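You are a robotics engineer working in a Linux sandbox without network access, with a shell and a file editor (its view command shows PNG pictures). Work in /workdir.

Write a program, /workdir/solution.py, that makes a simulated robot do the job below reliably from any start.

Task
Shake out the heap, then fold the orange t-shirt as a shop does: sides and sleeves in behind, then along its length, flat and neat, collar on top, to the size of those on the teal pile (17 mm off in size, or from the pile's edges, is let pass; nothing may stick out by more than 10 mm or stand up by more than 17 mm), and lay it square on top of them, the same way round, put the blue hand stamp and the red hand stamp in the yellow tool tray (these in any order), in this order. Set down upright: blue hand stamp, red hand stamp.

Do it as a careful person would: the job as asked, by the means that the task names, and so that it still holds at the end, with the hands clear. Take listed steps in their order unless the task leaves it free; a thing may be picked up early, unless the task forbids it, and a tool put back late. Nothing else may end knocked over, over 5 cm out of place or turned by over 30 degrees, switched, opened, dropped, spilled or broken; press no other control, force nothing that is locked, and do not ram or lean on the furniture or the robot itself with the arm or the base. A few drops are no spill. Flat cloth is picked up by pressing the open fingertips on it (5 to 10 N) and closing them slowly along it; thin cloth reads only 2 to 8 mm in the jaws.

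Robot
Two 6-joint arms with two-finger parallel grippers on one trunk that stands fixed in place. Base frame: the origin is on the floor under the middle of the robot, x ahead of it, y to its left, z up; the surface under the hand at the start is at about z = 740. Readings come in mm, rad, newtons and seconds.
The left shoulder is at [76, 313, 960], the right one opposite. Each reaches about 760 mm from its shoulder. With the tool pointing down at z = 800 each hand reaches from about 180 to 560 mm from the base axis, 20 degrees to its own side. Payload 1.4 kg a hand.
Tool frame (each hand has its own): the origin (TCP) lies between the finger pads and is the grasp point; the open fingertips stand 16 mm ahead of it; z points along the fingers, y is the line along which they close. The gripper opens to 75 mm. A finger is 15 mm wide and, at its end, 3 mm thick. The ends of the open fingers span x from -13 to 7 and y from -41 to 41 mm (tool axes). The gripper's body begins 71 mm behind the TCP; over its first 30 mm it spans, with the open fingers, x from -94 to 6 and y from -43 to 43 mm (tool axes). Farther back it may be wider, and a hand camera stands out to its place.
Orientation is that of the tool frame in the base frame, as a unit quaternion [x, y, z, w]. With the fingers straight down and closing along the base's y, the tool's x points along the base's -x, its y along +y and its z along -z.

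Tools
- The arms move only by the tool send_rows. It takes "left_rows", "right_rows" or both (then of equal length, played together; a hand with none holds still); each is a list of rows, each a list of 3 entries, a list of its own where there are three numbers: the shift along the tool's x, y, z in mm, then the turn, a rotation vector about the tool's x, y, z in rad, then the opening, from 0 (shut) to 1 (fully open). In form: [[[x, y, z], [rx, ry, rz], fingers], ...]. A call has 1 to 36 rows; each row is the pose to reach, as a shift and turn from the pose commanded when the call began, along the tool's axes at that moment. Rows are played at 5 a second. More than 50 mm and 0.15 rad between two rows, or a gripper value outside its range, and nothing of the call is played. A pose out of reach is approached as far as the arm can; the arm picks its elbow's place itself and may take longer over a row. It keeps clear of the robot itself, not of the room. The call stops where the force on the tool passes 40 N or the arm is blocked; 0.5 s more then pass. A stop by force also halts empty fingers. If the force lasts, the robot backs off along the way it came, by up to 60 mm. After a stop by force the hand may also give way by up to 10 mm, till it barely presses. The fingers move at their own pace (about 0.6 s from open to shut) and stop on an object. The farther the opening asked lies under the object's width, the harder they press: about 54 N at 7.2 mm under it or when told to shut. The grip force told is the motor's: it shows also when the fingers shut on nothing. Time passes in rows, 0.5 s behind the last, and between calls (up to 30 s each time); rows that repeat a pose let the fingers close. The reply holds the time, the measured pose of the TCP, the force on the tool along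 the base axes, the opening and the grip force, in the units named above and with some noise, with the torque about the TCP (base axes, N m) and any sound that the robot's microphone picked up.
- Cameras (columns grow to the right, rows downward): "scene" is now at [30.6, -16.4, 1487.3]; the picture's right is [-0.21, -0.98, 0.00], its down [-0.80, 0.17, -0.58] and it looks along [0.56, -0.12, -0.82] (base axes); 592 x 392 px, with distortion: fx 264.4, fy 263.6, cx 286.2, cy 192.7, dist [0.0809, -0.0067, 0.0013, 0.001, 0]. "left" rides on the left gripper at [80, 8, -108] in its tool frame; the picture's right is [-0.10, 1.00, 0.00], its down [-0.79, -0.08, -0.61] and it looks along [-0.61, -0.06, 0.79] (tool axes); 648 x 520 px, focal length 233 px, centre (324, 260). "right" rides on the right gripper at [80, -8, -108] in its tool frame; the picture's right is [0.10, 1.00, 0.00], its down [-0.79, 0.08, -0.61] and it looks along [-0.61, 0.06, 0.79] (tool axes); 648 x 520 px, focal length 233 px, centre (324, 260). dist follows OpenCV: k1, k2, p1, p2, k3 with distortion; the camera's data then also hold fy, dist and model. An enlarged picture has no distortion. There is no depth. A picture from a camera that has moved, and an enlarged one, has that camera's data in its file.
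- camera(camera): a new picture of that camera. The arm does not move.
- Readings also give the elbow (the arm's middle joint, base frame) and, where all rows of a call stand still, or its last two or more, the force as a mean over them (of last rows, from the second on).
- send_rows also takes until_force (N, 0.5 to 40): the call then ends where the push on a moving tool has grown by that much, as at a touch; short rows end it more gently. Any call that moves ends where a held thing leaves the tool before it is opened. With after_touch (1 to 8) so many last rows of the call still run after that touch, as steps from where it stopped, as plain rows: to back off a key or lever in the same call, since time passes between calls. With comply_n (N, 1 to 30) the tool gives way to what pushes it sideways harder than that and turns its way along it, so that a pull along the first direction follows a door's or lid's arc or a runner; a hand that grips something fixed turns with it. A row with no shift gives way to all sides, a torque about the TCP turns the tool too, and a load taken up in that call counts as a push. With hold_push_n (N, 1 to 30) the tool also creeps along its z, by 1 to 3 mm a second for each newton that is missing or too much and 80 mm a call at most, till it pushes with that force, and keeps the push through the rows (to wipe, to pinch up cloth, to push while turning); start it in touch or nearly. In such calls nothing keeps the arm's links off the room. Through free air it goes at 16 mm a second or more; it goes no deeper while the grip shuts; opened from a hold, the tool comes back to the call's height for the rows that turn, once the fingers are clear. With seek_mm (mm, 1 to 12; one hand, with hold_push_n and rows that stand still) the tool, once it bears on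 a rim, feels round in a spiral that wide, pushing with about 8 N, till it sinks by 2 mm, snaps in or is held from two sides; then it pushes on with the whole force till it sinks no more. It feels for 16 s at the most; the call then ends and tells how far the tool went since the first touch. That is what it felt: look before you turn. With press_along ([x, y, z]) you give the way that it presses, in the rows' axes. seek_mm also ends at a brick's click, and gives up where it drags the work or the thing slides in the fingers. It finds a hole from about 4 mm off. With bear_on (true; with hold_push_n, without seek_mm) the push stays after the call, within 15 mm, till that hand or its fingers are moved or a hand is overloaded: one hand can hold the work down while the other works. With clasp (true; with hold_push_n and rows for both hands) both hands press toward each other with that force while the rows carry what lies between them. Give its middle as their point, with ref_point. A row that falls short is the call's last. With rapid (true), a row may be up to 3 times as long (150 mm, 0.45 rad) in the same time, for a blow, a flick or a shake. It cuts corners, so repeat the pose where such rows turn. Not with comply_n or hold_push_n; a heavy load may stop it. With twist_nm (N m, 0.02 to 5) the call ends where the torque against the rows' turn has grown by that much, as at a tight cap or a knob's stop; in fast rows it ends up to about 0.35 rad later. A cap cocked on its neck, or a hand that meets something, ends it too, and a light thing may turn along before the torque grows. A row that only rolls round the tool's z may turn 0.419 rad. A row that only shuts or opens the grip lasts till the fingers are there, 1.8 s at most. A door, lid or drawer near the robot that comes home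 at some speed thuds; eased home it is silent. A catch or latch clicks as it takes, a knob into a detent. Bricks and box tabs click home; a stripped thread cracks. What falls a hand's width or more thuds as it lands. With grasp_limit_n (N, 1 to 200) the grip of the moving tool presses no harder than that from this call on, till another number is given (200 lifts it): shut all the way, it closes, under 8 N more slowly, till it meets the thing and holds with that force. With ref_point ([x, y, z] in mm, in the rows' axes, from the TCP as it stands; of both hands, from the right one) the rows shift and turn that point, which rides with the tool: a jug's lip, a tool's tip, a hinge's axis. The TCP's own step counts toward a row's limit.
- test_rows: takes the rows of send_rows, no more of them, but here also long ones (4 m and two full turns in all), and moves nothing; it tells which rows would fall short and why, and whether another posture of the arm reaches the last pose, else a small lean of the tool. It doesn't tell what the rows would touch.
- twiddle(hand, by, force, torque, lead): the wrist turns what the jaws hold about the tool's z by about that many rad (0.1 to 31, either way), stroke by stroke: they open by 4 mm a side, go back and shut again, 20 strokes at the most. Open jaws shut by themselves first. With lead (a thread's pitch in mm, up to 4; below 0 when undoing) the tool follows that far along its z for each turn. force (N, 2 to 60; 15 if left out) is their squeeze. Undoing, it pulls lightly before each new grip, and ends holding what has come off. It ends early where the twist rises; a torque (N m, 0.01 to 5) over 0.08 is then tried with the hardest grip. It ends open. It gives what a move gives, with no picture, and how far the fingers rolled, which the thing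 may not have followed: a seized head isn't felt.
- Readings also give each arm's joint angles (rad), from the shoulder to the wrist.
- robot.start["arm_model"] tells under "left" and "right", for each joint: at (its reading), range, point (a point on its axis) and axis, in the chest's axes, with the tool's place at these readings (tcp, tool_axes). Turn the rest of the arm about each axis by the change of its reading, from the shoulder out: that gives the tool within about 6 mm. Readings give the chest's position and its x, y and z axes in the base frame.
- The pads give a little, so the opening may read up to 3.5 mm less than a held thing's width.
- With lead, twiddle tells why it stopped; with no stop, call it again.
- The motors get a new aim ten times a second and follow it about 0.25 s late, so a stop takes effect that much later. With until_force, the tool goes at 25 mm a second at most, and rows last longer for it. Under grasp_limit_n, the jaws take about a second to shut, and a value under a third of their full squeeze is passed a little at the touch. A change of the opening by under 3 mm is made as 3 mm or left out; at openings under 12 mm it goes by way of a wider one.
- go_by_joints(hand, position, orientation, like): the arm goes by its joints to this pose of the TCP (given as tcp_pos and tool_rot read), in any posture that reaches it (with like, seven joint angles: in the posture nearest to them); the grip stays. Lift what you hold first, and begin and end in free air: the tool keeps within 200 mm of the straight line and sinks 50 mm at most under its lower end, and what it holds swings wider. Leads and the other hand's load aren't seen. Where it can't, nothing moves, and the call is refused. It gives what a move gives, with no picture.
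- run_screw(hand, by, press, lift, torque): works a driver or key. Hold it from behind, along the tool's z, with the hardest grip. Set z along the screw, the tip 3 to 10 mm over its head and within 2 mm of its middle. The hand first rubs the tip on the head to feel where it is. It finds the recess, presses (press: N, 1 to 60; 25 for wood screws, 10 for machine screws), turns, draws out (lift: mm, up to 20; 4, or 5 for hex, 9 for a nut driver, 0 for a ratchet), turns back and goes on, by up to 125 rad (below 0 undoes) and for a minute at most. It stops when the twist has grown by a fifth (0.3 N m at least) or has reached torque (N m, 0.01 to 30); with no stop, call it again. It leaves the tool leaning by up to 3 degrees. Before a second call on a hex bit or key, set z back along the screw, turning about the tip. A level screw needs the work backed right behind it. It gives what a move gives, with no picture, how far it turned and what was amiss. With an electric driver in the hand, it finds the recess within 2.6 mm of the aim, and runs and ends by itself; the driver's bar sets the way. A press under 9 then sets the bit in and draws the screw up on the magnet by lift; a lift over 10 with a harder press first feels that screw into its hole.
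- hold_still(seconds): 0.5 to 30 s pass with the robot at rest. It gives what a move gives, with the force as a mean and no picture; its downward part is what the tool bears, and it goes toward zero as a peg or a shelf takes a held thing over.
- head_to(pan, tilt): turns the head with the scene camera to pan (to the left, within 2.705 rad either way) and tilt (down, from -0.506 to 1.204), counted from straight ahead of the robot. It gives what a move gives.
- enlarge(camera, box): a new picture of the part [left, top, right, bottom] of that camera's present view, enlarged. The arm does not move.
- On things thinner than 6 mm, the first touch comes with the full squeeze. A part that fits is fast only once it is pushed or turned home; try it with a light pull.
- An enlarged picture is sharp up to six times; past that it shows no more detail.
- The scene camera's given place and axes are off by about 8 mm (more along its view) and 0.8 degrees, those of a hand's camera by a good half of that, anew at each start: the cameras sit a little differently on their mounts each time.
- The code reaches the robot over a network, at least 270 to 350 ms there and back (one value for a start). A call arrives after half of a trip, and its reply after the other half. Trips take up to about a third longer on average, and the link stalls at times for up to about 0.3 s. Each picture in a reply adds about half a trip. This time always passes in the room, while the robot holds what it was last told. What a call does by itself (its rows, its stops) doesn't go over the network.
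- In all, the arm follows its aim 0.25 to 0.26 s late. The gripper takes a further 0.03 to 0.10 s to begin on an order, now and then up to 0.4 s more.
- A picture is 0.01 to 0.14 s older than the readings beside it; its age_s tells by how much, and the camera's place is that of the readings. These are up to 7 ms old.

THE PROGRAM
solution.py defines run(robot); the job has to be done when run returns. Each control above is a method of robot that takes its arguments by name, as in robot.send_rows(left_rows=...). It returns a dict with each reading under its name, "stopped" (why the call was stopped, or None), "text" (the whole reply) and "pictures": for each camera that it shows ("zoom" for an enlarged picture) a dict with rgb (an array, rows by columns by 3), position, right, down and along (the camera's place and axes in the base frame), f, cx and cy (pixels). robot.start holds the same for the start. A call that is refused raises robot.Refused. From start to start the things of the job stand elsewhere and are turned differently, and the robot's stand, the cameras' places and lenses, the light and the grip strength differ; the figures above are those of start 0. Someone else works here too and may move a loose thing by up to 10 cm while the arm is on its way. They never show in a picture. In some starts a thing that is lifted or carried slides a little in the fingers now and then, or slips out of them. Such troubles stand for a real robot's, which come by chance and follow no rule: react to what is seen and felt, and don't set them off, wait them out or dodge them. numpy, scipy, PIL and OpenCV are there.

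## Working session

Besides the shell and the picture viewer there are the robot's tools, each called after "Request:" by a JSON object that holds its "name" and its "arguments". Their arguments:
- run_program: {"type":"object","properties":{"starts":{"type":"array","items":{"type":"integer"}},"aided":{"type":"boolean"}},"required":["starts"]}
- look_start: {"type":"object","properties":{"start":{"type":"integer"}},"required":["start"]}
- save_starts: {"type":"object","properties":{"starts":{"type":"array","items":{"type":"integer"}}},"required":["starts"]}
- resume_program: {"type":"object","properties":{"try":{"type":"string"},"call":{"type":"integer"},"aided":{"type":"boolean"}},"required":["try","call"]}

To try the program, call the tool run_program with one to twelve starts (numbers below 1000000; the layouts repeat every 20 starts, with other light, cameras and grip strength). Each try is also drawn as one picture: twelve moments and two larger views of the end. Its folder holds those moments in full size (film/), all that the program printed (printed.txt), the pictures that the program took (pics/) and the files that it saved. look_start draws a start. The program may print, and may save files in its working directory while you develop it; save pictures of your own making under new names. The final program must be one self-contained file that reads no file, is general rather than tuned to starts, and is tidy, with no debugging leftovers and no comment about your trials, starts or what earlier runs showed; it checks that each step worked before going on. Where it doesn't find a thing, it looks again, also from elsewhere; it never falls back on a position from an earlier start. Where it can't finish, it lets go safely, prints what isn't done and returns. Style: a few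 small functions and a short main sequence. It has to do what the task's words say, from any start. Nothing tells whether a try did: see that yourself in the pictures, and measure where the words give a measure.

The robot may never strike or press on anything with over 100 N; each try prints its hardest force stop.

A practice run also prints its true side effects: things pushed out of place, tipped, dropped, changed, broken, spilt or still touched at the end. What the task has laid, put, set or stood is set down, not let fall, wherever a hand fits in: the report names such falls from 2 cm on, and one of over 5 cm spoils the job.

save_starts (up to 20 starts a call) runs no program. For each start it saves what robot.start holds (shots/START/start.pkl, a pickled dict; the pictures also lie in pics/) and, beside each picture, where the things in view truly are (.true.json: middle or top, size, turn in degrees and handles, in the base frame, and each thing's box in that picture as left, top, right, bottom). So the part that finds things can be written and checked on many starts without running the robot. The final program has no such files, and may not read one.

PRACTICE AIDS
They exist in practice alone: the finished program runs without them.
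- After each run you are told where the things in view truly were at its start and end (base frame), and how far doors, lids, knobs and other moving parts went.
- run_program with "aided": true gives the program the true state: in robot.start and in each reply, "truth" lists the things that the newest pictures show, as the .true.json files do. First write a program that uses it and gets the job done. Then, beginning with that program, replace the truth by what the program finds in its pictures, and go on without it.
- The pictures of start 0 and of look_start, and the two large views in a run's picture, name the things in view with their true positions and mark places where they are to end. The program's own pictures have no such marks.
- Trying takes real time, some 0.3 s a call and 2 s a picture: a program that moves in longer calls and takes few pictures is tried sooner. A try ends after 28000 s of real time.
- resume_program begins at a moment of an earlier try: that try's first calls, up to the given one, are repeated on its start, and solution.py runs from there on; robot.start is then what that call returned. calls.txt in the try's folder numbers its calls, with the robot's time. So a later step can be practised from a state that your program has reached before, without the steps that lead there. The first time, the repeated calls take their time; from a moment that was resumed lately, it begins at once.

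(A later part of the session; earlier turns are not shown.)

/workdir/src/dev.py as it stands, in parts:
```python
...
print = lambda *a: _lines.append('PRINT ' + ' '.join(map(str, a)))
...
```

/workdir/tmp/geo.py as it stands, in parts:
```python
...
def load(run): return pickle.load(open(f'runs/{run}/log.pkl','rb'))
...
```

```bash
cd /workdir; cat src/d_fold.py
```

```text
# ---------------------------------------------------------------- folding

def turn_over(rig, hand, end, lean):
    """Carries the pinched edge over to the end, so that the cloth behind it rolls over, and lets go of it there."""
    spot, turn = rig.place(hand)[:2], rig.wish[hand]
    inward, rise = unit(end - spot), min(80, 0.5 * np.linalg.norm(end - spot))
    arc = [{hand: Goal(vec(spot + (end - spot) * (1 - np.cos(angle)) / 2,
                           743 + rise * np.sin(angle) + 12 * angle / np.pi + 8 * (angle < 1.6)),
                       leaning(lean * inward * -angle / np.pi) * turn), "step": 35} for angle in np.pi * np.arange(1, 7) / 6]
    rig.move(*arc, REST)
    note("turned", hand, spot, "to", end, "miss", rig.place(hand) - vec(end, 755))  #dbg
    check_hold(rig, [hand])
    last = rig.goal(hand)
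    rig.move({hand: Goal(gap=28)}, {hand: Goal(last + vec(20 * inward, 6)), "rows": 3},
             {hand: Goal(last + vec(20 * inward, 110), turn)}, {hand: parked(hand)})


def fold_sleeve(rig, frame, hand):
    """Turns one sleeve, and the side below it, over onto the back."""
    side = SIDE[hand]
    out = side * frame.axes[1]

    def cuff(view):
        tip = farthest(view.edge, frame.at(104, side * 220), unit(out - 0.25 * frame.axes[0]), 90)
        if VARIANT["cuff"]:  #dbg
            u = frame.local(tip)[0] + VARIANT["cuff"]; tip = frame.at(u, frame.span(view.edge, 1, [u])[0, int(side > 0)]); return {hand: (tip - 10 * out, unit(out + 0.3 * frame.axes[0]))}  #dbg
        return {hand: (tip - 12 * out, out)}

    pinch(rig, cuff)
    spot, normal = rig.place(hand)[:2], unit(out + 0.072 * frame.axes[0])
    note("sleeve", hand, frame.local(spot))  #dbg
    turn_over(rig, hand, spot - 2 * normal * ((spot - frame.at(94, side * 100)) @ normal), 0.5)


def fold_sides(rig, frame):
    """Turns in the hem's corners, which the hands still hold, and then the sleeves; gives the strip's frame."""
    for hand, side in SIDE.items():
        turn_over(rig, hand, frame.at(392, side * 20), 0.2)
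    zoom(rig, "z_corners", frame.at(220, 0), 250)  #dbg
    for hand in SIDE:
        fold_sleeve(rig, frame, hand)
    view = look(rig, heights=AT_SHOULDERS.heights)
    frame = frame.fitted(view.edge, np.arange(60, 341, 20))
    sides = frame.span(view.edge, 1, np.arange(50, 391, 20))
    draw(view, "strip", [frame.at(0, 0), frame.at(436, 0)]); tell(); note("strip", frame.origin, frame.angle, "\n", sides.T.round(0)); zoom(rig, "z_strip", frame.at(220, 0), 250)  #dbg
    if np.abs(sides).max() > 125:
        raise Mishap("a side of the shirt did not stay folded in")
    return frame


def shoulder_turn(hand, angle, tip, lean=0.5):
    """Jaws that close along the shirt and lean in from its sides, so that the two hands have room."""
    yaw = angle - SIDE[hand] * np.pi / 2
    return down(yaw, lean * along(yaw) + tip * along(angle))


def at_shoulders(frame, u, z, tip, left_lean=0.5, **pace):
    return {"left": Goal(frame.at(u, 75, z), shoulder_turn("left", frame.angle, tip, left_lean)),
            "right": Goal(frame.at(u, -75, z), shoulder_turn("right", frame.angle, tip)), **pace}


def smooth_and_leave(rig, sweep):
    """Opens the jaws a little, strokes the pinched ridge out along {hand: sweep} and parks the hands."""
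    rig.move({hand: Goal(gap=26) for hand in SIDE}, {**{hand: Goal(rig.goal(hand) + vec(sweep[hand], 0)) for hand in SIDE}, "rows": 4},
             {hand: Goal(rig.goal(hand) + vec(1.1 * sweep[hand], 0) + (0, side * 26, 140)) for hand, side in SIDE.items()},
             {hand: parked(hand) for hand in SIDE})


def fold_length(rig, frame):
    """Lifts the strip by its shoulders, which draws the hem nearer, and lays the collar half over; gives the pack's frame."""
    def shoulders(view):
        nonlocal frame
        frame = frame.fitted(view.edge, np.arange(60, 341, 20))
        return {hand: (frame.at(34, side * 68), -frame.axes[0]) for hand, side in SIDE.items()}

    pinch(rig, shoulders, AT_SHOULDERS, {hand: shoulder_turn(hand, frame.angle, AT_SHOULDERS.dip) for hand in SIDE})
    rig.move(*[at_shoulders(frame, *stage) for stage in ((40, 790, 0.1), (30, 870, 0.15, 0.7), (-25, 910, 0.1, 1.0))], REST)
    check_hold(rig)
    view = look(rig, heights=AT_SHOULDERS.heights)
    hem = np.median(frame.span(view.edge, 0, np.arange(-30, 31, 15))[:, 1])
    drift = frame.span(view.edge, 1, hem - vec(45, 60, 75)).mean()
    draw(view, "raised", [frame.at(hem, drift)]); tell(); note("raised hem", hem, "drift", drift); zoom(rig, "z_raised", frame.at(130, 0), 200)  #dbg
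    frame, end = frame.moved(0, 0, drift / hem), hem - 3
    rig.move(at_shoulders(frame, -10, 900, 0.1))
    rig.move(*[at_shoulders(frame, *stage, step=140) for stage in ((end - 140, 900, 0), (end - 45, 840, -0.3), (end, 776, -0.55))],
             REST, rapid=True)
    check_hold(rig)
    note("fold end", end, [(frame.local(rig.place(hand)[:2]), round(rig.place(hand)[2])) for hand in SIDE]); zoom(rig, "z_over", frame.at(hem - 80, 0), 160)  #dbg
    smooth_and_leave(rig, dict.fromkeys(SIDE, 45 * frame.axes[0]))
    return frame.moved(end + 52, 0, np.pi)


# ---------------------------------------------------------------- laying it on the pile

def find_pile(rig):
    """The frame of the pile's top shirt, whose collar points away from the robot."""
    view = look(rig, "teal", PILE_LAYERS, STOCK_AREA)
    frame = Frame(view.middle + (PACK[0] / 2, 0), np.pi).fitted(view.edge, np.arange(50, 191, 10))
    frame = frame.moved(-7, 3, 0.015)       # the lower shirt shows at two of the top one's edges
    draw(view, "pile", [frame.at(0, 0), frame.at(229, 0)], [view.edge]); note("pile", frame.at(114.5, 0), frame.angle - np.pi, truth("teal") and (truth("teal")["centre"], truth("teal")["yaw"]))  #dbg
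    return frame


def measure_pack(view, frame):
    """The frame of the folded shirt that lies about there, and its length and width."""
    frame = frame.fitted(view.edge, np.arange(70, 191, 10))
    length = np.median(frame.span(view.edge, 0, np.arange(-60, 61, 15))[:, 1])
    draw(view, "pack", [frame.at(0, 0), frame.at(length, 0)], [view.edge], k=1.5); note("pack", frame.origin, frame.angle, "length", length, frame.span(view.edge, 0, np.arange(-70, 71, 14)).T.round(0), "\n", frame.span(view.edge, 1, np.arange(40, 191, 15)).T.round(0))  #dbg
    return frame, length, np.median(np.diff(frame.span(view.edge, 1, np.arange(70, 191, 10))))


def holding_pack(frame, u, z, tip=0.0, **pace):
    """Both hands on the sides of the pack, whose collar points away from the robot."""
    angle = frame.angle - np.pi
    return {**{hand: Goal(frame.at(u, -side * 73, z), down(angle, tip * along(angle) - 0.2 * side * leftward(along(angle))))
               for hand, side in SIDE.items()}, **pace}


def lift_pack(rig, frame):
    """Pinches all layers below the shoulders and lifts the pack, its front to the robot; gives its length and width."""
    size = None

    def sides(view):
        nonlocal frame, size
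        frame, *size = measure_pack(view, frame)
        left, right = np.median(frame.span(view.edge, 1, PACK_GRIP + vec(-10, 0, 10)), 0)
        return {"left": (frame.at(PACK_GRIP, left + 20), -frame.axes[1]), "right": (frame.at(PACK_GRIP, right - 20), frame.axes[1])}

    pinch(rig, sides, AT_PACK)
    rig.move(*[holding_pack(frame, u, z) for u, z in ((PACK_GRIP + 4, 790), (105, 850), (165, 915), (200, 970), (150, 1030))])
    check_hold(rig)
    return size


def off_square(rig, pile, length, width):
    """How the pack lies off the pile, by its fold and its left side: along, across and turned."""
    view = look(rig, heights=(PILE_TOP + 5, PILE_TOP + 26), area=around(pile.at(PACK[0] / 2, 0), 180))
    us, vs = np.arange(120, 196, 8), np.arange(-60, 61, 12)
    side, fold = pile.span(view.edge, 1, us)[:, 0], pile.span(view.edge, 0, vs)[:, 1]
    turned = (stats.theilslopes(side, us)[0] - 2 * stats.theilslopes(fold, vs)[0]) / 3
    draw(view, "land", [pile.at(u, v) for u in (0, 229) for v in (-94, 94)] + [rig.place(h) for h in SIDE], [view.edge], k=2); tell(); note("land:", np.median(fold) - (PACK[0] + length) / 2, np.median(side) + width / 2, "turned", turned, "side", side.round(0), "fold", fold.round(0), [(pile.local(rig.place(hand)[:2]), round(rig.place(hand)[2])) for hand in SIDE])  #dbg
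    return np.median(fold) - (PACK[0] + length) / 2, np.median(side) + width / 2, turned


def lay_on_pile(rig, pile, length, width):
    """Sets the fold down at the pile's near edge and lays the pack over toward the far one, again till it lies square."""
    grip = (PACK[0] - length) / 2 + PACK_GRIP + 8
    path = ((228, 975), (224, 950), (165, 912, 0.1), (grip + 28, 850, 0.25), (grip, 806, 0.3))
    frame = pile
    rig.move(holding_pack(frame, 140, 1030, step=35), holding_pack(frame, 215, 1020))
    for attempt in range(4):
        rig.move(holding_pack(frame, *path[0]), REST)
        rig.move(*[holding_pack(frame, *stage, step=25) for stage in path[1:]], REST)
        check_hold(rig)
        u, v, turned = off_square(rig, pile, length, width)
        if attempt == 3 or max(abs(u), abs(v), 100 * abs(turned)) < 5 + attempt:
            break
        rig.move(*[holding_pack(frame, *stage, step=30) for stage in path[-2::-1]])
        frame = frame.moved(-0.9 * u, -0.9 * v, -0.8 * np.clip(turned, -0.15, 0.15), 160)
    smooth_and_leave(rig, {hand: -24 * side * pile.axes[1] for hand, side in SIDE.items()})


def check_on_pile(rig, pile):
    view = look(rig, heights=(PILE_TOP + 5, PILE_TOP + 26), area=around(pile.at(PACK[0] / 2, 0), 180))
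    points = pile.local(view.edge)
    draw(view, "final", [pile.at(u, v) for u in (0, 229) for v in (-94, 94)], [view.edge], k=2); tell(); note("final", points.min(0), points.max(0), pile.span(view.edge, 0, np.arange(-70, 71, 14)).T.round(0), "\n", pile.span(view.edge, 1, np.arange(40, 191, 15)).T.round(0)); zoom(rig, "z_final", pile.at(115, 0), 150, 790)  #dbg
    if np.abs(vec(points.min(0), points.max(0)) - (0, -PACK[1] / 2, PACK[0], PACK[1] / 2)).max() > 40:
        raise Mishap("the shirt does not lie square on the pile")
```

```bash
cd /workdir; cat src/e_stamps.py src/f_main.py src/dev.py exp/e5.py build.py
```

```text
# ---------------------------------------------------------------- the stamps

def stamp_turn(spot, lean, roll):
    out = outward("left", spot)
    return down(bearing(out) + roll, lean * out)


def lean_for(spots, roll):
    """How far the left hand has to lean to reach stamps at all these spots."""
    turns = [reachable("left", vec(spot, KNOB + 20), stamp_turn(spot, 0, roll), 0.06) for spot in spots]
    return max(np.arccos(min(1, -turn.apply([0, 0, 1])[2])) for turn in turns)


def on_knob(spot, grip, above=0.0):
    """The left hand, with its grip's lean and roll, so far above the knob of a stamp that stands at the spot."""
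    turn = stamp_turn(spot, *grip)
    return Goal(vec(spot, KNOB + above) + turn.apply([0, 0, TIP[2]]), turn)


def come_down(rig, goal, lag, start=24):
    """Brings the left hand to the goal from straight above, so that it lags alike each time; gives that lag."""
    rig.move({"left": goal._replace(place=goal.place + lag + (0, 0, start)), "step": 30}, {"left": Goal(goal.place + lag), "step": 9}, REST)
    return rig.goal("left") - rig.place("left")


def see_stamp(rig, colour, near):
    """Where the hand camera sees the stamp, and the points of other things that stand round it."""
    close = Map(hand_picture(rig, "left"), around(near, 150), HANDLE)
    handle = close.thing(colour)
    if close.area(handle) < 100:
        raise Mishap(f"the {colour} stamp is not under the hand")
    others = np.any([close.mask(other) for other in COLOURS if other not in (colour, "orange")], 0) & close.seen
    others = ndimage.binary_opening(others & ~ndimage.binary_dilation(handle, iterations=4), np.ones((4, 4)))
    draw(close, "stamp", [close.xy[handle].mean(0), rig.place("left")], k=2); note("stamp", colour, near, close.xy[handle].mean(0) - near, close.area(handle), "hand", rig.place("left"), (truth(colour) or {}).get("centre"))  #dbg
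    return close.xy[handle].mean(0), close.xy[others]


def free_roll(spot, others):
    """The least roll at which the open fingers come down round the stamp clear of the other things."""
    def crowding(roll):
        u, v = Frame(spot, bearing(outward("left", spot)) + roll).local(others).T
        return (np.hypot(u, np.maximum(np.abs(v) - 30, 0)) < 15).sum() + 8 * abs(roll)

    return min(np.arange(-1.6, 1.7, 0.4), key=crowding)


def take_stamp(rig, colour, spot, target):
    """Follows the stamp with the hand camera, feels for its height and grips its knob; gives its place and the grip."""
    rig.offset["left"][:], roll, lag = 0, 0.0, np.zeros(3)
    rig.move({"left": on_knob(spot, (lean_for([spot, target], 0), 0), 130)._replace(gap=60)})
    for _ in range(4):
        grip = lean_for([spot, target], roll), roll
        lag = come_down(rig, on_knob(spot, grip, 48), lag)
        last, (spot, others) = spot, see_stamp(rig, colour, spot)
        roll = roll or round(free_roll(spot, others), 1)
        if np.linalg.norm(spot - last) < 15 and roll == grip[1]:
            break
    beside = vec((on_knob(spot, grip).place + lag)[:2], MAT + 2 + 30 * abs(stamp_turn(spot, *grip).apply([0, 1, 0])[2]))
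    rig.move({"left": Goal(beside + (0, 0, 60))}, {"left": Goal(beside + (0, 0, 12)), "step": 16},
             {"left": Goal(beside + pressing("left", beside, stamp_turn(spot, *grip), 5)), "step": 5}, REST)
    rig.offset["left"][2] = np.clip(rig.reading("left")[0][2] - beside[2], -14, 14)
    note("felt", rig.offset["left"][2], "grip", grip)  #dbg
    for _ in range(3):
        lag = come_down(rig, on_knob(spot, grip), lag)
        spot = see_stamp(rig, colour, spot)[0]
        if np.abs(on_knob(spot, grip).place - rig.place("left")).max() < 4:
            break
    note("closing", on_knob(spot, grip).place - rig.place("left"))  #dbg
    rig.move({"left": Goal(gap=34)}, {"left": Goal(gap=0)}, {"rows": 2})
    note("gripped", rig.gap("left"))  #dbg
    if not 12 < rig.gap("left") < 26:
        raise Mishap(f"the hand did not close on the {colour} stamp")
    return spot, grip


def fit_tray(picture, near):
    """The frame, with u along its length, in which the tray's outline best covers the yellow at its foot and rim."""
    foot, rim = (Map(picture, around(near, 240), z) for z in (MAT, TRAY_RIM))
    vote = ((2 * (foot.thing("yellow") & rim.thing("yellow")) - 1) * (foot.seen & rim.seen)).astype(np.float32)
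    cells, best = (np.moveaxis(np.indices((145, 145)), 0, -1) - 72) * Map.CELL, (0, None)
    for angle in np.arange(-1.5, 1.6, 0.06):
        inside = (np.abs(Frame(0, angle).local(cells)) < np.divide(TRAY, 2) - 3).all(-1)
        _, score, _, (column, row) = cv2.minMaxLoc(cv2.matchTemplate(vote, inside.astype(np.float32), cv2.TM_CCORR))
        best = max(best, (score / inside.sum(), Frame(rim.xy[row + 72, column + 72], angle)), key=lambda found: found[0])
    if best[0] < 0.08:
        raise Mishap("the tray is not where it was seen")
    note("tray", best[1].origin, best[1].angle, "score", best[0], (truth("tool tray") or {}).get("centre"))  #dbg
    return best[1]


def find_tray(rig):
    view = look(rig, "yellow", (MAT, TRAY_RIM), STOCK_AREA)
    return fit_tray(view.picture, view.middle)


def find_stamp(rig, colour):
    return look(rig, colour, (HANDLE,), STOCK_AREA, 150).middle


def stand_stamp(rig, grip, target, u, height):
    """Carries the held stamp low over the rim, finds the tray with the hand camera and lowers the stamp till it stands."""
    standing = rig.place("left")[2] - on_knob(target, grip).place[2] + TRAY_FLOOR - MAT
    lag = rig.goal("left") - rig.place("left")
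    rig.move(rig.shifted(vec(0, 0, height + 8), ["left"], rows=3), REST)
    lag[2] = (rig.goal("left") - rig.place("left"))[2]
    for _ in range(3):
        rig.move({"left": on_knob(target, grip, standing + height + lag[2]), "step": 30}, REST)
        last, target = target, fit_tray(hand_picture(rig, "left"), target).at(u, 0)
        if np.linalg.norm(target - last) < 20:
            break
    if rig.gap("left") < 8:
        raise Mishap("the stamp slipped from the fingers")
    lag = come_down(rig, on_knob(target, grip, standing + 14), rig.goal("left") - rig.place("left"), height - 14)
    come_down(rig, on_knob(target, grip, standing - 4), lag * (0.7, 0.7, 1), 16)
    note("stood at", rig.place("left") - on_knob(target, grip, standing).place)  #dbg
    rig.move({"left": Goal(gap=44)}, {"rows": 2}, rig.shifted(vec(0, 0, 70), ["left"], rows=3),
             rig.shifted(vec(0, 0, 150), ["left"]), {"left": parked("left")})


def in_tray(tray, spot):
    return (np.abs(tray.local(spot)) < np.divide(TRAY, 2) - 10).all()


def put_stamp(rig, colour, other, u):
    """Stands one stamp in the tray, at u along it, carrying it higher where the other one is in the way."""
    target, neighbour = find_tray(rig).at(u, 0), find_stamp(rig, other)
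    spot, grip = take_stamp(rig, colour, find_stamp(rig, colour), target)
    in_the_way = np.linalg.norm(np.linspace(spot, target, 30) - neighbour, axis=1).min() < 38
    stand_stamp(rig, grip, target, u, 56 if in_the_way else 38)
    note("stamp now", find_tray(rig).local(find_stamp(rig, colour)))  #dbg
    if not in_tray(find_tray(rig), find_stamp(rig, colour)):
        raise Mishap(f"the {colour} stamp does not stand in the tray")


# ---------------------------------------------------------------- the job

def fold_and_stack(rig, lane):
    frame = shake_out(rig, lane)
    keep(frame=frame)  #dbg
    frame = fold_sides(rig, frame)
    keep(frame=frame); EXTRA(rig, "strip", frame)  #dbg
    frame = fold_length(rig, frame)
    pile = find_pile(rig)
    keep(frame=frame, pile=pile); zoom(rig, "z_pack", frame.at(115, 0), 150); tell()  #dbg
    lay_on_pile(rig, pile, *lift_pack(rig, frame))
    check_on_pile(rig, pile)
    EXTRA(rig, "final", pile)  #dbg


def do_shirt(rig):
    """Does the shirt; after a mishap it is put down, taken up anew and shaken out again."""
    pile = find_pile(rig)
    lane = lane_beside(pile)
    y = lane.at(104, 0)[1]
    keep(pile=pile, lane=lane)  #dbg
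    for attempt in range(5):
        try:
            try:
                if look(rig, area=WHOLE_TABLE).middle[1] > y + 170:
                    raise Mishap("the shirt lies outside the lane")
                pinch(rig, sleeve_tips if attempt else heap_ends)
            except Mishap:
                fetch(rig, y, pile)
                pinch(rig, heap_ends)
            return fold_and_stack(rig, lane)
        except Mishap as mishap:
            print("Starting the shirt again:", mishap)
            put_down(rig, y)
    raise Mishap("the shirt is not folded and on the pile")


def do_stamp(rig, colour, other, u):
    for _ in range(3):
        try:
            return put_stamp(rig, colour, other, u)
        except Mishap as mishap:
            print("Starting the stamp again:", mishap)
            let_go(rig, ["left"])
    raise Mishap(f"the {colour} stamp does not stand in the tray")


def run(robot):
    rig = Rig(robot)
    calibrate(rig)
    note("VARIANT", VARIANT, truth("teal") and layout())  #dbg
    for step, *arguments in ((do_shirt,), (do_stamp, "red", "blue", 18), (do_stamp, "blue", "red", -42)):
        try:
            step(rig, *arguments)
        except Mishap as mishap:
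            print("Not done:", mishap)


# ======== development aids
import time as _time, pickle as _pickle, traceback as _tb
np.set_printoptions(precision=1, suppress=True, linewidth=220)
CAP = globals().get('CAP', [1e9]); VARIANT = globals().get('VARIANT', {}); EXTRA = globals().get('EXTRA', lambda *a: None)
_lines, _log, _truth, _rigs, _keep = [], [], {}, {}, {}
def layout():
    c = truth('teal')['centre'][:2]; P = [(311,330),(318,314),(322,345),(325,346),(316,239),(337,397),(323,333),(321,343),(321,344),(313,332),(330,329),(311,311),(323,328),(322,321),(326,373),(328,289),(319,312),(334,369),(324,314),(319,343)]
    return int(np.argmin(np.linalg.norm(np.array(P) - c, axis=1)))
def ticket(batch):
    import os
    for i in range(99):
        try: os.mkdir(f'/tmp/ticket_{batch}_{i}'); note('TICKET', i, os.getcwd()); return i
        except FileExistsError: pass
def keep(**frames): _keep.update({k: (f.origin, f.angle) if isinstance(f, Frame) else f for k, f in frames.items()})
def resumed(robot, folder, n):
    saved = _pickle.load(open(f'/workdir/runs/{folder}/rig.pkl', 'rb')); rig = Rig(robot); state, kept = _pickle.loads(saved[n]); robot.n = n
    vars(rig).update(state); rig.aim = {h: Goal(*g) for h, g in rig.aim.items()}; rig.scene = saved['scene']; _keep.update(kept)
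    return rig, {k: Frame(*v) if isinstance(v, tuple) else v for k, v in kept.items()}
def zoom(rig, name, spot, reach=90, z=750):
    cv2.imwrite(f'{len(_log):03d}_{name}.png', head_picture(rig, around(spot, reach), (z, z + 20))['rgb'][..., ::-1])
def note(*a): _lines.append('      ' + ' '.join(f'{x:.2f}' if isinstance(x, (float, np.floating)) else str(x).replace('array', '') for x in a))
print = lambda *a: _lines.append('PRINT ' + ' '.join(map(str, a)))
def show(rig, hands):
    o = rig.state
    _rigs[rig.robot.n] = _pickle.dumps(({k: {h: tuple(g) for h, g in v.items()} if k == 'aim' else v for k, v in vars(rig).items() if k not in ('robot', 'state', 'scene')}, _keep))
    if hasattr(rig, 'scene'): _rigs['scene'] = rig.scene
    for h in hands:
        _lines.append(f"        {h[0]} goal {rig.goal(h).round(0)} z {rig.aim[h].turn.apply([0,0,1]).round(1)} err {rig.reading(h)[0]-rig.aim[h].place} F {np.array(o.get(h+'_mean force', o[h+'_wrist_force']))} gap {o[h+'_finger_gap']}")
def truth(word='orange'):
    t = [t for k, t in _truth.items() if word in k]
    return t[0] if t else None
def tell():
    t = truth()
    if t: note('truth', str(t['own_corners']).replace('.0', ''), 'neck', t['neck'], 'open', t['lies_open'], 'top', t['top_z'], 'rect', str(t['corners']).replace('.0', ''))
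def draw(m, name, pts=(), lines=(), k=1.0):
    rgb = cv2.remap(m.picture['rgb'], m.pixel, None, cv2.INTER_LINEAR); rgb[~m.seen] //= 2
    im = cv2.resize(rgb[::-1, ::-1, ::-1], None, fx=k, fy=k, interpolation=cv2.INTER_CUBIC); H, W = rgb.shape[:2]
    def px(q): i, j = (np.asarray(q)[:2] - m.origin) / m.CELL; return (int((W - 0.5 - j) * k), int((H - 0.5 - i) * k))
    for l in lines: cv2.polylines(im, [np.array([px(q) for q in l])], False, (255, 255, 0), 1)
    for q in pts: cv2.circle(im, px(q), 2, (255, 0, 0), -1)
    cv2.imwrite(f'{len(_log):03d}_{name}.png', im)
class _Logged:
    def __init__(s, robot): s.robot, s.start, s.Refused, s.n = robot, robot.start, robot.Refused, 0; s.keep(s.start)
    def keep(s, o):
        seen = {}
        for t in o.get('truth') or []: seen.setdefault(t['name'], t)
        _truth.update(seen)
    def __getattr__(s, name):
        def call(**k):
            t = _time.time(); o = getattr(s.robot, name)(**k); s.keep(o); _log.append((name, o))
            if name not in ('camera', 'enlarge'):
                s.n += 1
                _lines.append(f'[{len(_log)}|{s.n}] {name} {"push " if "hold_push_n" in k else ""}real {_time.time()-t:.0f}s t={o.get("time")} ' + str([l[:200] for l in o['text'].split('\n') if not l.startswith(('left_', 'right_', 'time', 'chest', 'head pan', 'right joints', 'left joints', 'taken', 'stops so'))] or ''))
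                open('log.txt', 'w').write('\n'.join(_lines) + '\n')
                if o.get('time', 0) > CAP[0]: CAP[0] = 1e9; raise TimeoutError('cap')
            return o
        return call
_run = globals().get('experiment') or run
def run(robot):
    try: _run(_Logged(robot))
    except Exception: _lines.append(_tb.format_exc())
    finally:
        open('log.txt', 'w').write('\n'.join(_lines) + '\n'); _pickle.dump(_rigs, open('rig.pkl', 'wb')); _pickle.dump([('start', robot.start)] + _log, open('log.pkl', 'wb'))
CAP = [560]; VARIANT = {}; main = run
def top(rig, name):
    head_picture(rig, WORK_AREA if name.startswith('strip') else STOCK_AREA); t = truth(); note('TOP', name, t and t['top_z'], t and t['centre'][2])
def pat(rig, hand, frame, spots, floor):
    rig.offset[hand][2] = 0; legs = []
    for u, v in spots:
        p = frame.at(u, v, floor); turn = reachable(hand, p, down(bearing(outward(hand, p))), 0.08)
        legs += [{hand: Goal(p + (0, 0, 60), turn, 40)}, {hand: Goal(p + pressing(hand, p, turn, 3)), 'step': 14}, REST, {hand: Goal(p + (0, 0, 60))}]
    rig.move({hand: Goal(legs[0][hand].place + (0, 0, 70), legs[0][hand].turn, 40)}, *legs, {hand: Goal(p + (0, 0, 130))}, {hand: parked(hand)})
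def peek(rig, frame, z, name):
    for v in (-40, 40):
        rig.move({'left': Goal(frame.at(150, v, z), down(frame.angle - np.pi), OPEN)}, REST)
        cv2.imwrite(f'{len(_log):03d}_{name}.png', hand_picture(rig, 'left')['rgb'][..., ::-1])
    park(rig, ['left'])
def EXTRA(rig, stage, frame):
    if stage == 'strip':
        top(rig, 'strip')
        if VARIANT['pat']: pat(rig, 'right', frame, [(110, 35), (110, -35), (160, 0)], TABLE + 8); top(rig, 'strip patted')
    else:
        top(rig, 'final'); peek(rig, frame, 930, 'peek')
        pat(rig, 'left', frame, [(76, 66), (76, -66), (125, 0), (30, 0)], PILE_TOP + 14); top(rig, 'final patted'); zoom(rig, 'z_patted', frame.at(115, 0), 150, 790)
def experiment(robot):
    k = ticket(55); VARIANT.update(cuff=(0, 38)[k % 2], pat=k // 2 % 2)
    main(robot)
"""build.py [final] [extra files]: joins src/?_*.py into solution.py"""
import sys,glob
a=sys.argv[1:]; s=''.join(open(f).read() for f in sorted(glob.glob('/workdir/src/?_*.py')))
if a[:1]==['final']: s=''.join(l for l in s.splitlines(True) if not l.rstrip().endswith('#dbg')).rstrip()+'\n'
else: s+='\n'.join(open(f).read() for f in a)+open('/workdir/src/dev.py').read()
open('/workdir/solution.py','w').write(s); compile(s,'solution.py','exec')
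```

```bash
cd /workdir; ls tmp/src_054 runs | tail -40; cat tmp/src_054/d_fold.py; cat tmp/ed.py tmp/lg.sh tmp/fin.py tmp/pk.py tmp/dry5.py
```

```text
048_start7
048_start9
049_start12
050_start0
051_start12
052_start12
053_start12
054_start13
054_start19
054_start20
054_start21
054_start22
054_start23
054_start24
054_start26
054_start29
054_start32
054_start35
054_start38
055_start40
055_start41
055_start43
055_start44
055_start45
055_start47
055_start49
055_start50
055_start52
055_start53
055_start55
055_start59

tmp/src_054:
a_core.py
b_see.py
c_shake.py
d_fold.py
dev.py
e_stamps.py
f_main.py
# ---------------------------------------------------------------- folding

def turn_over(rig, hand, spot, turn, end):
    """Carries the pinched edge from the spot over to the end, so that the cloth behind it rolls over."""
    inward, rise = unit(end - spot), min(80, 0.5 * np.linalg.norm(end - spot))
    arc = [{hand: Goal(vec(spot + (end - spot) * (1 - np.cos(angle)) / 2,
                           743 + rise * np.sin(angle) + 12 * angle / np.pi + 8 * (angle < 1.6)),
                       leaning(0.5 * inward * -angle / np.pi) * turn), "step": 35} for angle in np.pi * np.arange(1, 7) / 6]
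    rig.move(*arc, REST)
    note("turned", hand, spot, "to", end, "miss", rig.place(hand) - vec(end, 755))  #dbg
    check_hold(rig, [hand])
    last = rig.goal(hand)
    rig.move({hand: Goal(gap=28)}, {hand: Goal(last + vec(20 * inward, 6)), "rows": 3},
             {hand: Goal(last + vec(20 * inward, 110), turn)}, {hand: parked(hand)})


def fold_sleeve(rig, frame, hand, tilt=0.072):
    """Turns one sleeve, and the side below it, over onto the back."""
    side = SIDE[hand]
    out, near = side * frame.axes[1], frame.at(104, side * 220)
    spot, turn = pinch(rig, lambda view: {hand: (farthest(view.edge, near, unit(out - 0.25 * frame.axes[0]), 90) - 12 * out, out)})[hand]
    normal = unit(out + tilt * frame.axes[0])
    note("sleeve", hand, frame.local(spot))  #dbg
    turn_over(rig, hand, spot, turn, spot - 2 * normal * ((spot - frame.at(94, side * 102)) @ normal))


def fold_corner(rig, frame, hand):
    """Turns a hem corner in, if it has not followed its sleeve."""
    side = SIDE[hand]
    out, near = side * frame.axes[1], frame.at(400, side * 130)
    view = look(rig, heights=(CLOTH + 4,))
    hem = np.median(frame.span(view.edge, 0, vec(-20, 0, 20))[:, 1])
    note("corner", hand, frame.local(farthest(view.edge, near, out, 90)), hem)  #dbg
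    if side * frame.local(farthest(view.edge, near, out, 90))[1] > 118:
        spot, turn = pinch(rig, lambda view: {hand: (farthest(view.edge, near, out, 90) - 11 * out, out)})[hand]
        turn_over(rig, hand, spot, turn, frame.at(hem - 12, side * (92 - np.linalg.norm(spot - frame.at(hem, side * 92)))))


def shoulder_turn(hand, angle, tip, lean=0.5):
    """Jaws that close along the shirt and lean in from its sides, so that the two hands have room."""
    yaw = angle - SIDE[hand] * np.pi / 2
    return down(yaw, lean * along(yaw) + tip * along(angle))


def at_shoulders(frame, u, z, tip, left_lean=0.5, **pace):
    return {"left": Goal(frame.at(u, 73, z), shoulder_turn("left", frame.angle, tip, left_lean)),
            "right": Goal(frame.at(u, -73, z), shoulder_turn("right", frame.angle, tip)), **pace}


def smooth_and_leave(rig, sweep):
    """Opens the jaws a little, strokes the pinched ridge out along {hand: sweep} and parks the hands."""
    rig.move({hand: Goal(gap=26) for hand in SIDE}, {**{hand: Goal(rig.goal(hand) + vec(sweep[hand], 0)) for hand in SIDE}, "rows": 4},
             {hand: Goal(rig.goal(hand) + vec(1.1 * sweep[hand], 0) + (0, side * 26, 140)) for hand, side in SIDE.items()},
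             {hand: parked(hand) for hand in SIDE})


def fold_length(rig, frame, fast=True):
    """Lifts the strip by its shoulders, which draws the hem nearer, and lays the collar half over onto the hem half."""
    def shoulders(view):
        nonlocal frame
        frame = frame.fitted(view.edge, np.arange(60, 381, 20))
        draw(view, "strip", [frame.at(0, 0), frame.at(436, 0)]); note("strip", frame.origin, frame.angle, "\n", frame.span(view.edge, 1, np.arange(40, 415, 30)).T.round(0))  #dbg
        return {hand: (frame.at(34, side * 71), frame.axes[0]) for hand, side in SIDE.items()}

    pinch(rig, shoulders, 56, (2.0, 14), CLOTH + 5, turns={hand: shoulder_turn(hand, frame.angle, 0.1) for hand in SIDE})
    rig.move(*[at_shoulders(frame, *stage) for stage in ((40, 790, 0.1), (30, 870, 0.15, 0.7), (-25, 910, 0.1, 1.0))], REST)
    check_hold(rig)
    view = look(rig, heights=(CLOTH + 5,))
    hem = np.median(frame.span(view.edge, 0, np.arange(-30, 31, 15))[:, 1])
    drift = frame.span(view.edge, 1, hem - vec(25, 40, 55)).mean()
    draw(view, "raised", [frame.at(hem, drift)]); tell(); note("raised hem", hem, "drift", drift); zoom(rig, "z_raised", frame.at(130, 0), 200)  #dbg
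    frame, end = Frame(frame.origin, frame.angle + drift / hem), hem - 30
    rig.move(at_shoulders(frame, -10, 900, 0.1))
    if fast:
        rig.move(*[at_shoulders(frame, *stage, step=140) for stage in ((end - 140, 900, 0), (end - 45, 840, -0.3), (end, 776, -0.55))], REST, rapid=True)
    else:
        rig.move(*[at_shoulders(frame, *stage, step=35) for stage in ((end - 150, 900, 0), (end - 70, 862, -0.3), (end - 20, 805, -0.5), (end, 772, -0.55))], REST)
    check_hold(rig)
    note("fold end", end, [(frame.local(rig.place(hand)[:2]), round(rig.place(hand)[2])) for hand in SIDE]); zoom(rig, "z_over", frame.at(hem - 100, 0), 160)  #dbg
    smooth_and_leave(rig, dict.fromkeys(SIDE, 45 * frame.axes[0]))
    return Frame(frame.at(hem + 22, 0), frame.angle + np.pi)


# ---------------------------------------------------------------- laying it on the pile

def find_pile(rig):
    """The frame of the pile's top shirt, whose collar points away from the robot."""
    view = look(rig, "teal", PILE_LAYERS, STOCK_AREA)
    frame = Frame(view.middle + (PACK[0] / 2, 0), np.pi).fitted(view.edge, np.arange(50, 191, 10))
    frame = Frame(frame.at(-7, 3), frame.angle + 0.015)        # the lower shirt shows at two of the top one's edges
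    draw(view, "pile", [frame.at(0, 0), frame.at(229, 0)], [view.edge]); note("pile", frame.at(114.5, 0), frame.angle - np.pi, frame.span(view.edge, 0, [-50, 0, 50]).T, frame.span(view.edge, 1, [40, 110, 190]).T, truth("teal"))  #dbg
    return frame


def measure_pack(view, frame):
    """The frame of the folded shirt that lies about there, and its length and width."""
    frame = frame.fitted(view.edge, np.arange(60, 191, 10))
    length = np.median(frame.span(view.edge, 0, np.arange(-60, 61, 15))[:, 1])
    draw(view, "pack", [frame.at(0, 0), frame.at(length, 0)], k=1.5); note("pack", frame.origin, frame.angle, "length", frame.span(view.edge, 0, np.arange(-75, 76, 15)).T.round(0), "\n", frame.span(view.edge, 1, np.arange(40, 201, 20)).T.round(0))  #dbg
    return frame, length, np.ptp(frame.span(view.edge, 1, np.arange(50, 191, 20)))


def holding_pack(frame, u, z, across, **pace):
    """Both hands on the pack's shoulders, which point away from the robot."""
    angle = frame.angle - np.pi
    return {**{hand: Goal(frame.at(u, -side * (72 if across else 64), z),
                          down(angle, -0.2 * side * leftward(along(angle))) if across else shoulder_turn(hand, angle, -0.1))
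               for hand, side in SIDE.items()}, **pace}


def lift_pack(rig, frame, across):
    """Pinches all layers at the shoulders and lifts the pack so that it hangs with its front to the robot."""
    length = None

    def shoulders(view):
        nonlocal frame, length
        frame, length, _ = measure_pack(view, frame)
        right, left = np.median(frame.span(view.edge, 1, vec(45, 55, 65)), 0)
        if across:
            return {"left": (frame.at(52, right + 20), -frame.axes[1]), "right": (frame.at(52, left - 20), frame.axes[1])}
        return {hand: (frame.at(44, -side * 62), frame.axes[0]) for hand, side in SIDE.items()}

    if across:
        pinch(rig, shoulders, 56, (3.5, 18), CLOTH + 14, (0.16, 0.06, 0.26))
    else:
        pinch(rig, shoulders, 72, (3.5, 18), CLOTH + 14, turns={hand: shoulder_turn(hand, frame.angle - np.pi, -0.12) for hand in SIDE})
    rig.move(*[holding_pack(frame, u, z, across) for u, z in ((56, 790), (85, 850), (150, 915), (190, 970), (150, 1030))])
    check_hold(rig)
    return length


def lay_on_pile(rig, pile, length, across):
    """Sets the fold down at the pile's near edge and lays the pack over toward the far one, till it lies square."""
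    def over(frame, u, z, **pace):
        leg = holding_pack(frame, u, z, across, **pace)
        if not across:
            leg["left"] = Goal(leg["left"].place, down(frame.angle - np.pi - np.interp(u, (50, 200), (1.57, 0.8)), (0, -0.45)))
        return leg

    grip = (PACK[0] - length) / 2 + (52 if across else 46)
    path = ((222, 985), (218, 955), (150, 915), (grip + 30, 850), (grip, 805))
    rig.move(over(pile, 140, 1030, step=35), over(pile, 210, 1020))
    rig.move(over(pile, *path[0]), REST); tell(); zoom(rig, "z_hang", pile.at(180, 0), 200, 850)  #dbg
    rig.move(*[over(pile, *stage, step=25) for stage in path[1:]], REST)
    check_hold(rig)
    view = look(rig, heights=(PILE_TOP + 14,), area=around(pile.at(115, 0), 170))
    fold = pile.span(view.edge, 0, vec(-60, -45, 45, 60))[:, 1].reshape(2, 2).mean(1) - (PACK[0] + length) / 2
    middle = pile.span(view.edge, 1, vec(90, 110, 170, 190)).mean(1).reshape(2, 2).mean(1)
    draw(view, "land", [pile.at(u, v) for u in (0, 229) for v in (-94, 94)] + [rig.place(h) for h in SIDE], k=2); tell(); note("land: fold", fold, "middle", middle, [(pile.local(rig.place(hand)[:2]), round(rig.place(hand)[2])) for hand in SIDE])  #dbg
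    smooth_and_leave(rig, {hand: -24 * side * pile.axes[1] if across else -40 * pile.axes[0] for hand, side in SIDE.items()})
    view = look(rig, heights=(PILE_TOP + 14,), area=around(pile.at(115, 0), 170))  #dbg
    draw(view, "final", [pile.at(u, v) for u in (0, 229) for v in (-94, 94)], k=2); tell(); note("final", pile.span(view.edge, 0, np.arange(-75, 76, 15)).T.round(0), "\n", pile.span(view.edge, 1, np.arange(40, 201, 20)).T.round(0))  #dbg


def sub(f,a,b):
    f='/workdir/src/'+f; s=open(f).read(); assert a in s,(f,a[:60]); open(f,'w').write(s.replace(a,b))
def between(f,a,b,new):
    f='/workdir/src/'+f; s=open(f).read(); i=s.index(a); j=s.index(b,i) if b else len(s); open(f,'w').write(s[:i]+new+s[j:])
#!/bin/bash
# compact log: lg.sh RUN [from call] [to call]
awk -v a=${2:-0} -v b=${3:-999} '/^\[[0-9]+\|/{n=substr($1,2)+0} n>=a && n<=b' /workdir/runs/$1/log.txt | sed -e 's/ send_rows//; s/real [0-9]*s //; s/  */ /g; s/\[ /[/g; s/\. / /g; s/\.\]/]/g; s/ rect .*//; s/ z \[[^]]*\]//; s/, /,/g' | awk '{ if ($0 ~ /^\[/) printf "\n%s", $0; else printf " |%s", $0 }' | cut -c1-${4:-420}
"""fin.py RUNPREFIX: true end state per try (aided runs)"""
import sys,glob,pickle,numpy as np
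np.set_printoptions(precision=0,suppress=True,linewidth=200)
def loc(t,p,key='centre'):
    a=np.radians(t['yaw']+90); R=np.array([[np.cos(a),np.sin(a)],[-np.sin(a),np.cos(a)]]); return R@(np.array(p[:2])-t[key][:2])
for d in sorted(glob.glob(f'/workdir/runs/{sys.argv[1]}_start*'),key=lambda d:int(d.split('start')[-1])):
    L=pickle.load(open(d+'/log.pkl','rb')); T={}; T0={}
    for n,o in L:
        s={}
        for t in o.get('truth') or []: s.setdefault(t['name'],t)
        T.update(s)
        for k in s: T0.setdefault(k,s[k])
    o=T.get('orange t-shirt'); p=T.get('folded teal t-shirt'); tr=T.get('tray'); out=d.split('/')[-1]
    if o and p and np.linalg.norm(loc(p,o['centre']))<120: out+=f" shirt {[loc(p,c).round().astype(int).tolist() for c in o['corners']]} neck {loc(p,o['neck'])} z {o['centre'][2]:.0f}/{o['top_z']:.0f}"
    for c in ('blue','red'):
        s=T.get(c+' hand stamp')
        if s and tr: out+=f" {c} {loc(tr,s['centre'],'top')} z{s['centre'][2]:.0f} t{s['tilt']}"
    for k in ('tray','folded teal t-shirt'):
        if k in T:
            m=np.array(T[k].get('centre',T[k].get('top')))-T0[k].get('centre',T0[k].get('top'))
            if np.abs(m).max()>2: out+=f' {k[-4:]} moved {m}'
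    print(out)
import glob,re,sys,pickle,numpy as np,os
np.set_printoptions(precision=0,suppress=True,linewidth=200)
for d in sorted(glob.glob(f'runs/{sys.argv[1]}_*')):
    L=pickle.load(open(d+'/log.pkl','rb')); s=open(d+'/log.txt').read()
    for f,m in list(zip(sorted(glob.glob(d+'/???_pack.png')),re.findall(r'pack \[([^\]]*)\] ([\d.]+) length ([\d.]*)',s)))[:1]:
        i=int(os.path.basename(f)[:3]); t=[t for t in L[i][1]['truth'] if 'orange' in t['name']][0]; a=float(m[1]); R=np.array([[np.cos(a),np.sin(a)],[-np.sin(a),np.cos(a)]])
        loc=lambda p:R@(np.array(p[:2])-t['neck'][:2])
        print(d[-2:],'len',m[2],'hem',[loc(c) for c in t['own_corners'][:2]],'rect',[loc(c) for c in t['corners']],'top',t['top_z'],t['centre'][2],re.findall(r'raised hem [\d.]+ drift [-\d.]+',s)[:1])
"""kinematic check of the paths with made-up views"""
import sys; sys.path.insert(0,'/workdir/tmp'); sys.path.insert(0,'/workdir')
from dry2 import *
import cv2
def shape_view(poly,z=744):
    m=S.Map.__new__(S.Map); area=(100,900,-450,600); m.origin=S.vec(area[0],area[2]); m.z=z
    m.xy=np.stack(np.meshgrid(np.arange(*area[:2],1.5),np.arange(*area[2:],1.5),indexing='ij'),-1)
    mask=np.zeros(m.xy.shape[:2],np.uint8); cv2.fillPoly(mask,[((np.array(poly)-m.origin)/1.5)[:,::-1].astype(np.int32)],1)
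    m.shape=mask>0; m.edge=m.outline(m.shape); m.middle=m.xy[m.shape].mean(0); return m
half=[(12,0),(0,50),(29,92),(104,240),(191,207),(179,164),(436,164)]
flat=half+[(u,-v) for u,v in half[::-1]]
strip=[(0,92),(436,92),(436,-92),(0,-92)]
packp=[(0,92),(228,92),(228,-92),(0,-92)]
S.zoom=lambda *a,**k:None; S.draw=lambda *a,**k:None; S.tell=lambda:None
S.shift_seen=lambda *a,**k:(np.zeros(2),0.0); S.hand_picture=lambda *a:None; S.show=lambda *a:None
S.pressing=lambda *a:np.zeros(3); S.white_print=lambda v:np.zeros((5,5),bool); S.VARIANT.update(cuff=38,pat=1)
for n,py in ((0,330),(4,239),(15,289),(5,397)):
    f=Fake(n); rig=S.Rig(f); S.park(rig); print('=== start',n)
    pile=S.Frame(S.vec(320+114,py),np.pi); lane=S.lane_beside(pile); y=lane.at(104,0)[1]-15
    def step(name,fn):
        c=f.calls; t=f.t; r=fn()
        if '-v' in sys.argv or n==0: print('   ^',name,'calls',c+1,f.calls,'t',round(f.t-t))
        return r
    def views(*polys):
        v=[shape_view(p) for p in polys]; S.look=lambda *a,**k: v.pop(0) if len(v)>1 else v[0]
    heap=[(412,-203),(360,-154),(250,-250),(238,-307),(320,-340)]; f.thick=1.8
    for poly in (heap,[pile.at(*p) for p in packp]):
        views(poly); step('fetch',lambda:S.fetch(rig,y+15,pile))
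    views(heap)
    step('heap',lambda:S.pinch(rig,S.heap_ends)); step('hang',lambda:S.lay_down(rig,y,S.hang(rig,400,y,1170,340,460)))
    views([(250,0),(578,10),(585,-220),(280,-220)])
    step('turn',lambda:S.turn_round(rig)); step('hang',lambda:S.lay_down(rig,y,S.hang(rig,400,y,1170,340,460))); S.let_go(rig)
    S.find_hem=lambda v:(S.vec(560,y+150),S.vec(560,y-150),S.vec(1,0))
    views([lane.at(*p) for p in flat])
    fr=step('lay',lambda:S.lay_flat(rig,lane))
    views(*[[lane.at(*p) for p in flat]]*2,[lane.at(*p) for p in strip])
    fr=step('sides',lambda:S.fold_sides(rig,fr))
    step('pat',lambda:S.pat(rig,'right',fr,[(110,35),(110,-35),(160,0)],748))
    views([lane.at(*p) for p in strip],[lane.at(*p) for p in [(0,92),(280,92),(280,-92),(0,-92)]]); f.thick=4
    pk=step('length',lambda:S.fold_length(rig,fr))
    views([pk.at(*p) for p in packp]); f.thick=7
    L=step('lift',lambda:S.lift_pack(rig,pk))
    views([pile.at(u-12,v) for u,v in packp],[pile.at(*p) for p in packp])
    step('pile',lambda:S.lay_on_pile(rig,pile,*L))
    S.hand_picture=lambda *a:{'rgb':np.zeros((4,4,3),np.uint8)}
    step('peek',lambda:S.peek(rig,pile,930,'x')); step('pat',lambda:S.pat(rig,'left',pile,[(76,66),(76,-66),(125,0),(30,0)],804))
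    f.thick=18
    for sp,u,oth in (((620,230),18,np.zeros((0,2))),((527,240),-42,np.zeros((0,2))),((556,274),-42,np.array([(x,y) for x in range(490,660,2) for y in range(296,330,2)])),((640,270),18,np.array([(x,y) for x in range(490,690,2) for y in range(292,330,2)]))):
        tray=S.Frame(S.vec(610,350),0); S.fit_tray=lambda *a:tray; S.see_stamp=lambda r,c,near:(near,oth)
        spot,grip=step('stamp',lambda:S.take_stamp(rig,'red',S.vec(sp),tray.at(u,0))); step(f'stand {np.round(grip,2)}',lambda:S.stand_stamp(rig,grip,tray.at(u,0),u,38))
```

```bash
cd /workdir; python3 - <<'E'
import glob,pickle,collections
c=0
for d in sorted(glob.glob('runs/05[45]_*')):
    L=pickle.load(open(d+'/log.pkl','rb'))
    for i,(n,o) in enumerate(L):
        t=o.get('text','')
        if n=='send_rows' and (o.get('stopped') or 'reach' in t):
            ls=[l for l in t.split('\n') if not l.startswith(('left_','right_','time','chest','head pan','right joints','left joints','taken','stops so'))]
            print(d[5:],i,repr(o.get('stopped'))[:70],'|',' / '.join(ls)[:330]); c+=1
print(c)
E
```

```text
054_start19 273 'stopped in row 9 (left hand): the force on the tool passed its limit  | stopped in row 9 (left hand): the force on the tool passed its limit at 40 N (the readings are from after the stop); the commanded pose is now the measured one
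054_start20 107 'stopped in row 7 (left hand): the held thing left the tool; the comma | stopped in row 7 (left hand): the held thing left the tool; the commanded pose is now the measured one
054_start20 113 'stopped in row 2 (left hand): the force on the tool passed its limit  | stopped in row 2 (left hand): the force on the tool passed its limit at 40 N (the readings are from after the stop); the commanded pose is now the measured one
054_start24 207 None | left hand out of reach, approached as far as the arm can: row 1 (row 1: the arm can't take that pose from this posture; short by 0.0 mm and 0.052 rad)
054_start26 36 None | right hand out of reach, approached as far as the arm can: row 22 (row 22: the arm would meet the robot's body; short by 33.0 mm and 0.0 rad)
054_start32 85 'stopped in row 8 (left hand): the force on the tool passed its limit  | stopped in row 8 (left hand): the force on the tool passed its limit at 40 N (the readings are from after the stop); the commanded pose is now the measured one
054_start35 24 'stopped in row 2 (left hand): the force on the tool passed its limit  | stopped in row 2 (left hand): the force on the tool passed its limit at 40 N (the readings are from after the stop); the commanded pose is now the measured one
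054_start38 82 'stopped in row 7 (left hand): the held thing left the tool; the comma | stopped in row 7 (left hand): the held thing left the tool; the commanded pose is now the measured one
055_start40 125 'stopped in row 7 (right hand): the held thing left the tool; the comm | stopped in row 7 (right hand): the held thing left the tool; the commanded pose is now the measured one
055_start41 33 None | right hand out of reach, approached as far as the arm can: row 20 (row 20: the arm would meet the robot's body; short by 12.0 mm and 0.0 rad)
055_start41 36 None | right hand out of reach, approached as far as the arm can: row 21 (row 21: the arm would meet the robot's body; short by 21.0 mm and 0.0 rad)
055_start41 39 None | right hand out of reach, approached as far as the arm can: row 20 (row 20: the arm would meet the robot's body; short by 21.0 mm and 0.0 rad)
055_start41 118 None | left hand out of reach, approached as far as the arm can: row 8 (row 8: the arm would meet the other arm; short by 5.0 mm and 0.0 rad)
055_start41 119 None | right hand out of reach, approached as far as the arm can: row 3 (row 3: the arm would meet the other arm; short by 13.0 mm and 0.0 rad)
055_start41 134 None | right hand out of reach, approached as far as the arm can: row 3 (row 3: the arm would meet the other arm; short by 5.0 mm and 0.0 rad)
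055_start41 135 None | right hand out of reach, approached as far as the arm can: row 3 (row 3: the arm would meet the other arm; short by 15.0 mm and 0.0 rad)
055_start43 123 'stopped in row 6 (left hand): the held thing left the tool; the comma | stopped in row 6 (left hand): the held thing left the tool; the commanded pose is now the measured one
055_start44 145 None | right hand out of reach, approached as far as the arm can: row 16 (row 16: joint 6 at its end (1 is at the shoulder); short by 5.0 mm and 0.122 rad)
055_start44 148 None | right hand out of reach, approached as far as the arm can: row 16 (row 16: joint 6 at its end (1 is at the shoulder); short by 6.0 mm and 0.14 rad)
055_start44 151 None | right hand out of reach, approached as far as the arm can: row 16 (row 16: joint 6 at its end (1 is at the shoulder); short by 6.0 mm and 0.122 rad)
055_start45 45 None | right hand out of reach, approached as far as the arm can: row 6 (row 6: the arm would meet the robot's body; short by 3.0 mm and 0.0 rad)
055_start45 48 None | right hand out of reach, approached as far as the arm can: row 21 (row 21: the arm would meet the robot's body; short by 19.0 mm and 0.0 rad)
055_start45 51 None | right hand out of reach, approached as far as the arm can: row 21 (row 21: the arm would meet the robot's body; short by 25.0 mm and 0.0 rad)
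055_start47 124 'stopped in row 6 (left hand): the held thing left the tool; the comma | stopped in row 6 (left hand): the held thing left the tool; the commanded pose is now the measured one
055_start49 51 None | left hand out of reach, approached as far as the arm can: row 9 (row 9: joint 4 at its end (1 is at the shoulder); short by 12.0 mm and 0.017 rad)
055_start49 138 None | left hand out of reach, approached as far as the arm can: row 1 (row 1: the arm would meet the other arm; short by 7.0 mm and 0.017 rad)
055_start49 139 None | left hand out of reach, approached as far as the arm can: row 6 (row 6: the arm would meet the other arm; short by 25.0 mm and 0.035 rad)
055_start49 143 None | left hand out of reach, approached as far as the arm can: row 16 (row 16: the arm would meet the other arm; short by 4.0 mm and 0.0 rad)
055_start49 144 None | left hand out of reach, approached as far as the arm can: row 3 (row 3: the arm would meet the other arm; short by 16.0 mm and 0.0 rad)
055_start49 162 None | left hand out of reach, approached as far as the arm can: row 16 (row 16: the arm would meet the other arm; short by 38.0 mm and 0.0 rad)
055_start49 165 None | left hand out of reach, approached as far as the arm can: row 16 (row 16: the arm would meet the other arm; short by 39.0 mm and 0.0 rad)
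055_start49 168 None | left hand out of reach, approached as far as the arm can: row 15 (row 15: the arm would meet the other arm; short by 5.0 mm and 0.0 rad)
055_start49 244 None | right hand out of reach, approached as far as the arm can: row 8 (row 8: joint 4 at its end (1 is at the shoulder); short by 10.0 mm and 0.052 rad)
055_start50 38 None | right hand out of reach, approached as far as the arm can: row 6 (row 6: the arm would meet the robot's body; short by 5.0 mm and 0.0 rad)
055_start50 39 None | right hand out of reach, approached as far as the arm can: row 3 (row 3: the arm would meet the robot's body; short by 17.0 mm and 0.0 rad)
055_start50 41 None | right hand out of reach, approached as far as the arm can: row 1 (row 1: the arm would meet the robot's body; short by 19.0 mm and 0.0 rad)
055_start50 42 None | right hand out of reach, approached as far as the arm can: row 3 (row 3: the arm would meet the robot's body; short by 21.0 mm and 0.0 rad)
055_start50 47 None | right hand out of reach, approached as far as the arm can: row 21 (row 21: the arm would meet the robot's body; short by 15.0 mm and 0.0 rad)
055_start50 50 None | right hand out of reach, approached as far as the arm can: row 21 (row 21: the arm would meet the robot's body; short by 32.0 mm and 0.0 rad)
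055_start50 63 'stopped in row 4 (right hand): the held thing left the tool; the comm | stopped in row 4 (right hand): the held thing left the tool; the commanded pose is now the measured one
055_start50 121 'stopped in row 3 (left hand): the force on the tool passed its limit  | stopped in row 3 (left hand): the force on the tool passed its limit at 40 N (the readings are from after the stop); the commanded pose is now the measured one
055_start53 127 'stopped in row 7 (left hand): the held thing left the tool; the comma | stopped in row 7 (left hand): the held thing left the tool; the commanded pose is now the measured one
055_start59 38 'stopped in row 7 (left hand): the held thing left the tool; the comma | stopped in row 7 (left hand): the held thing left the tool; the commanded pose is now the measured one
43
```

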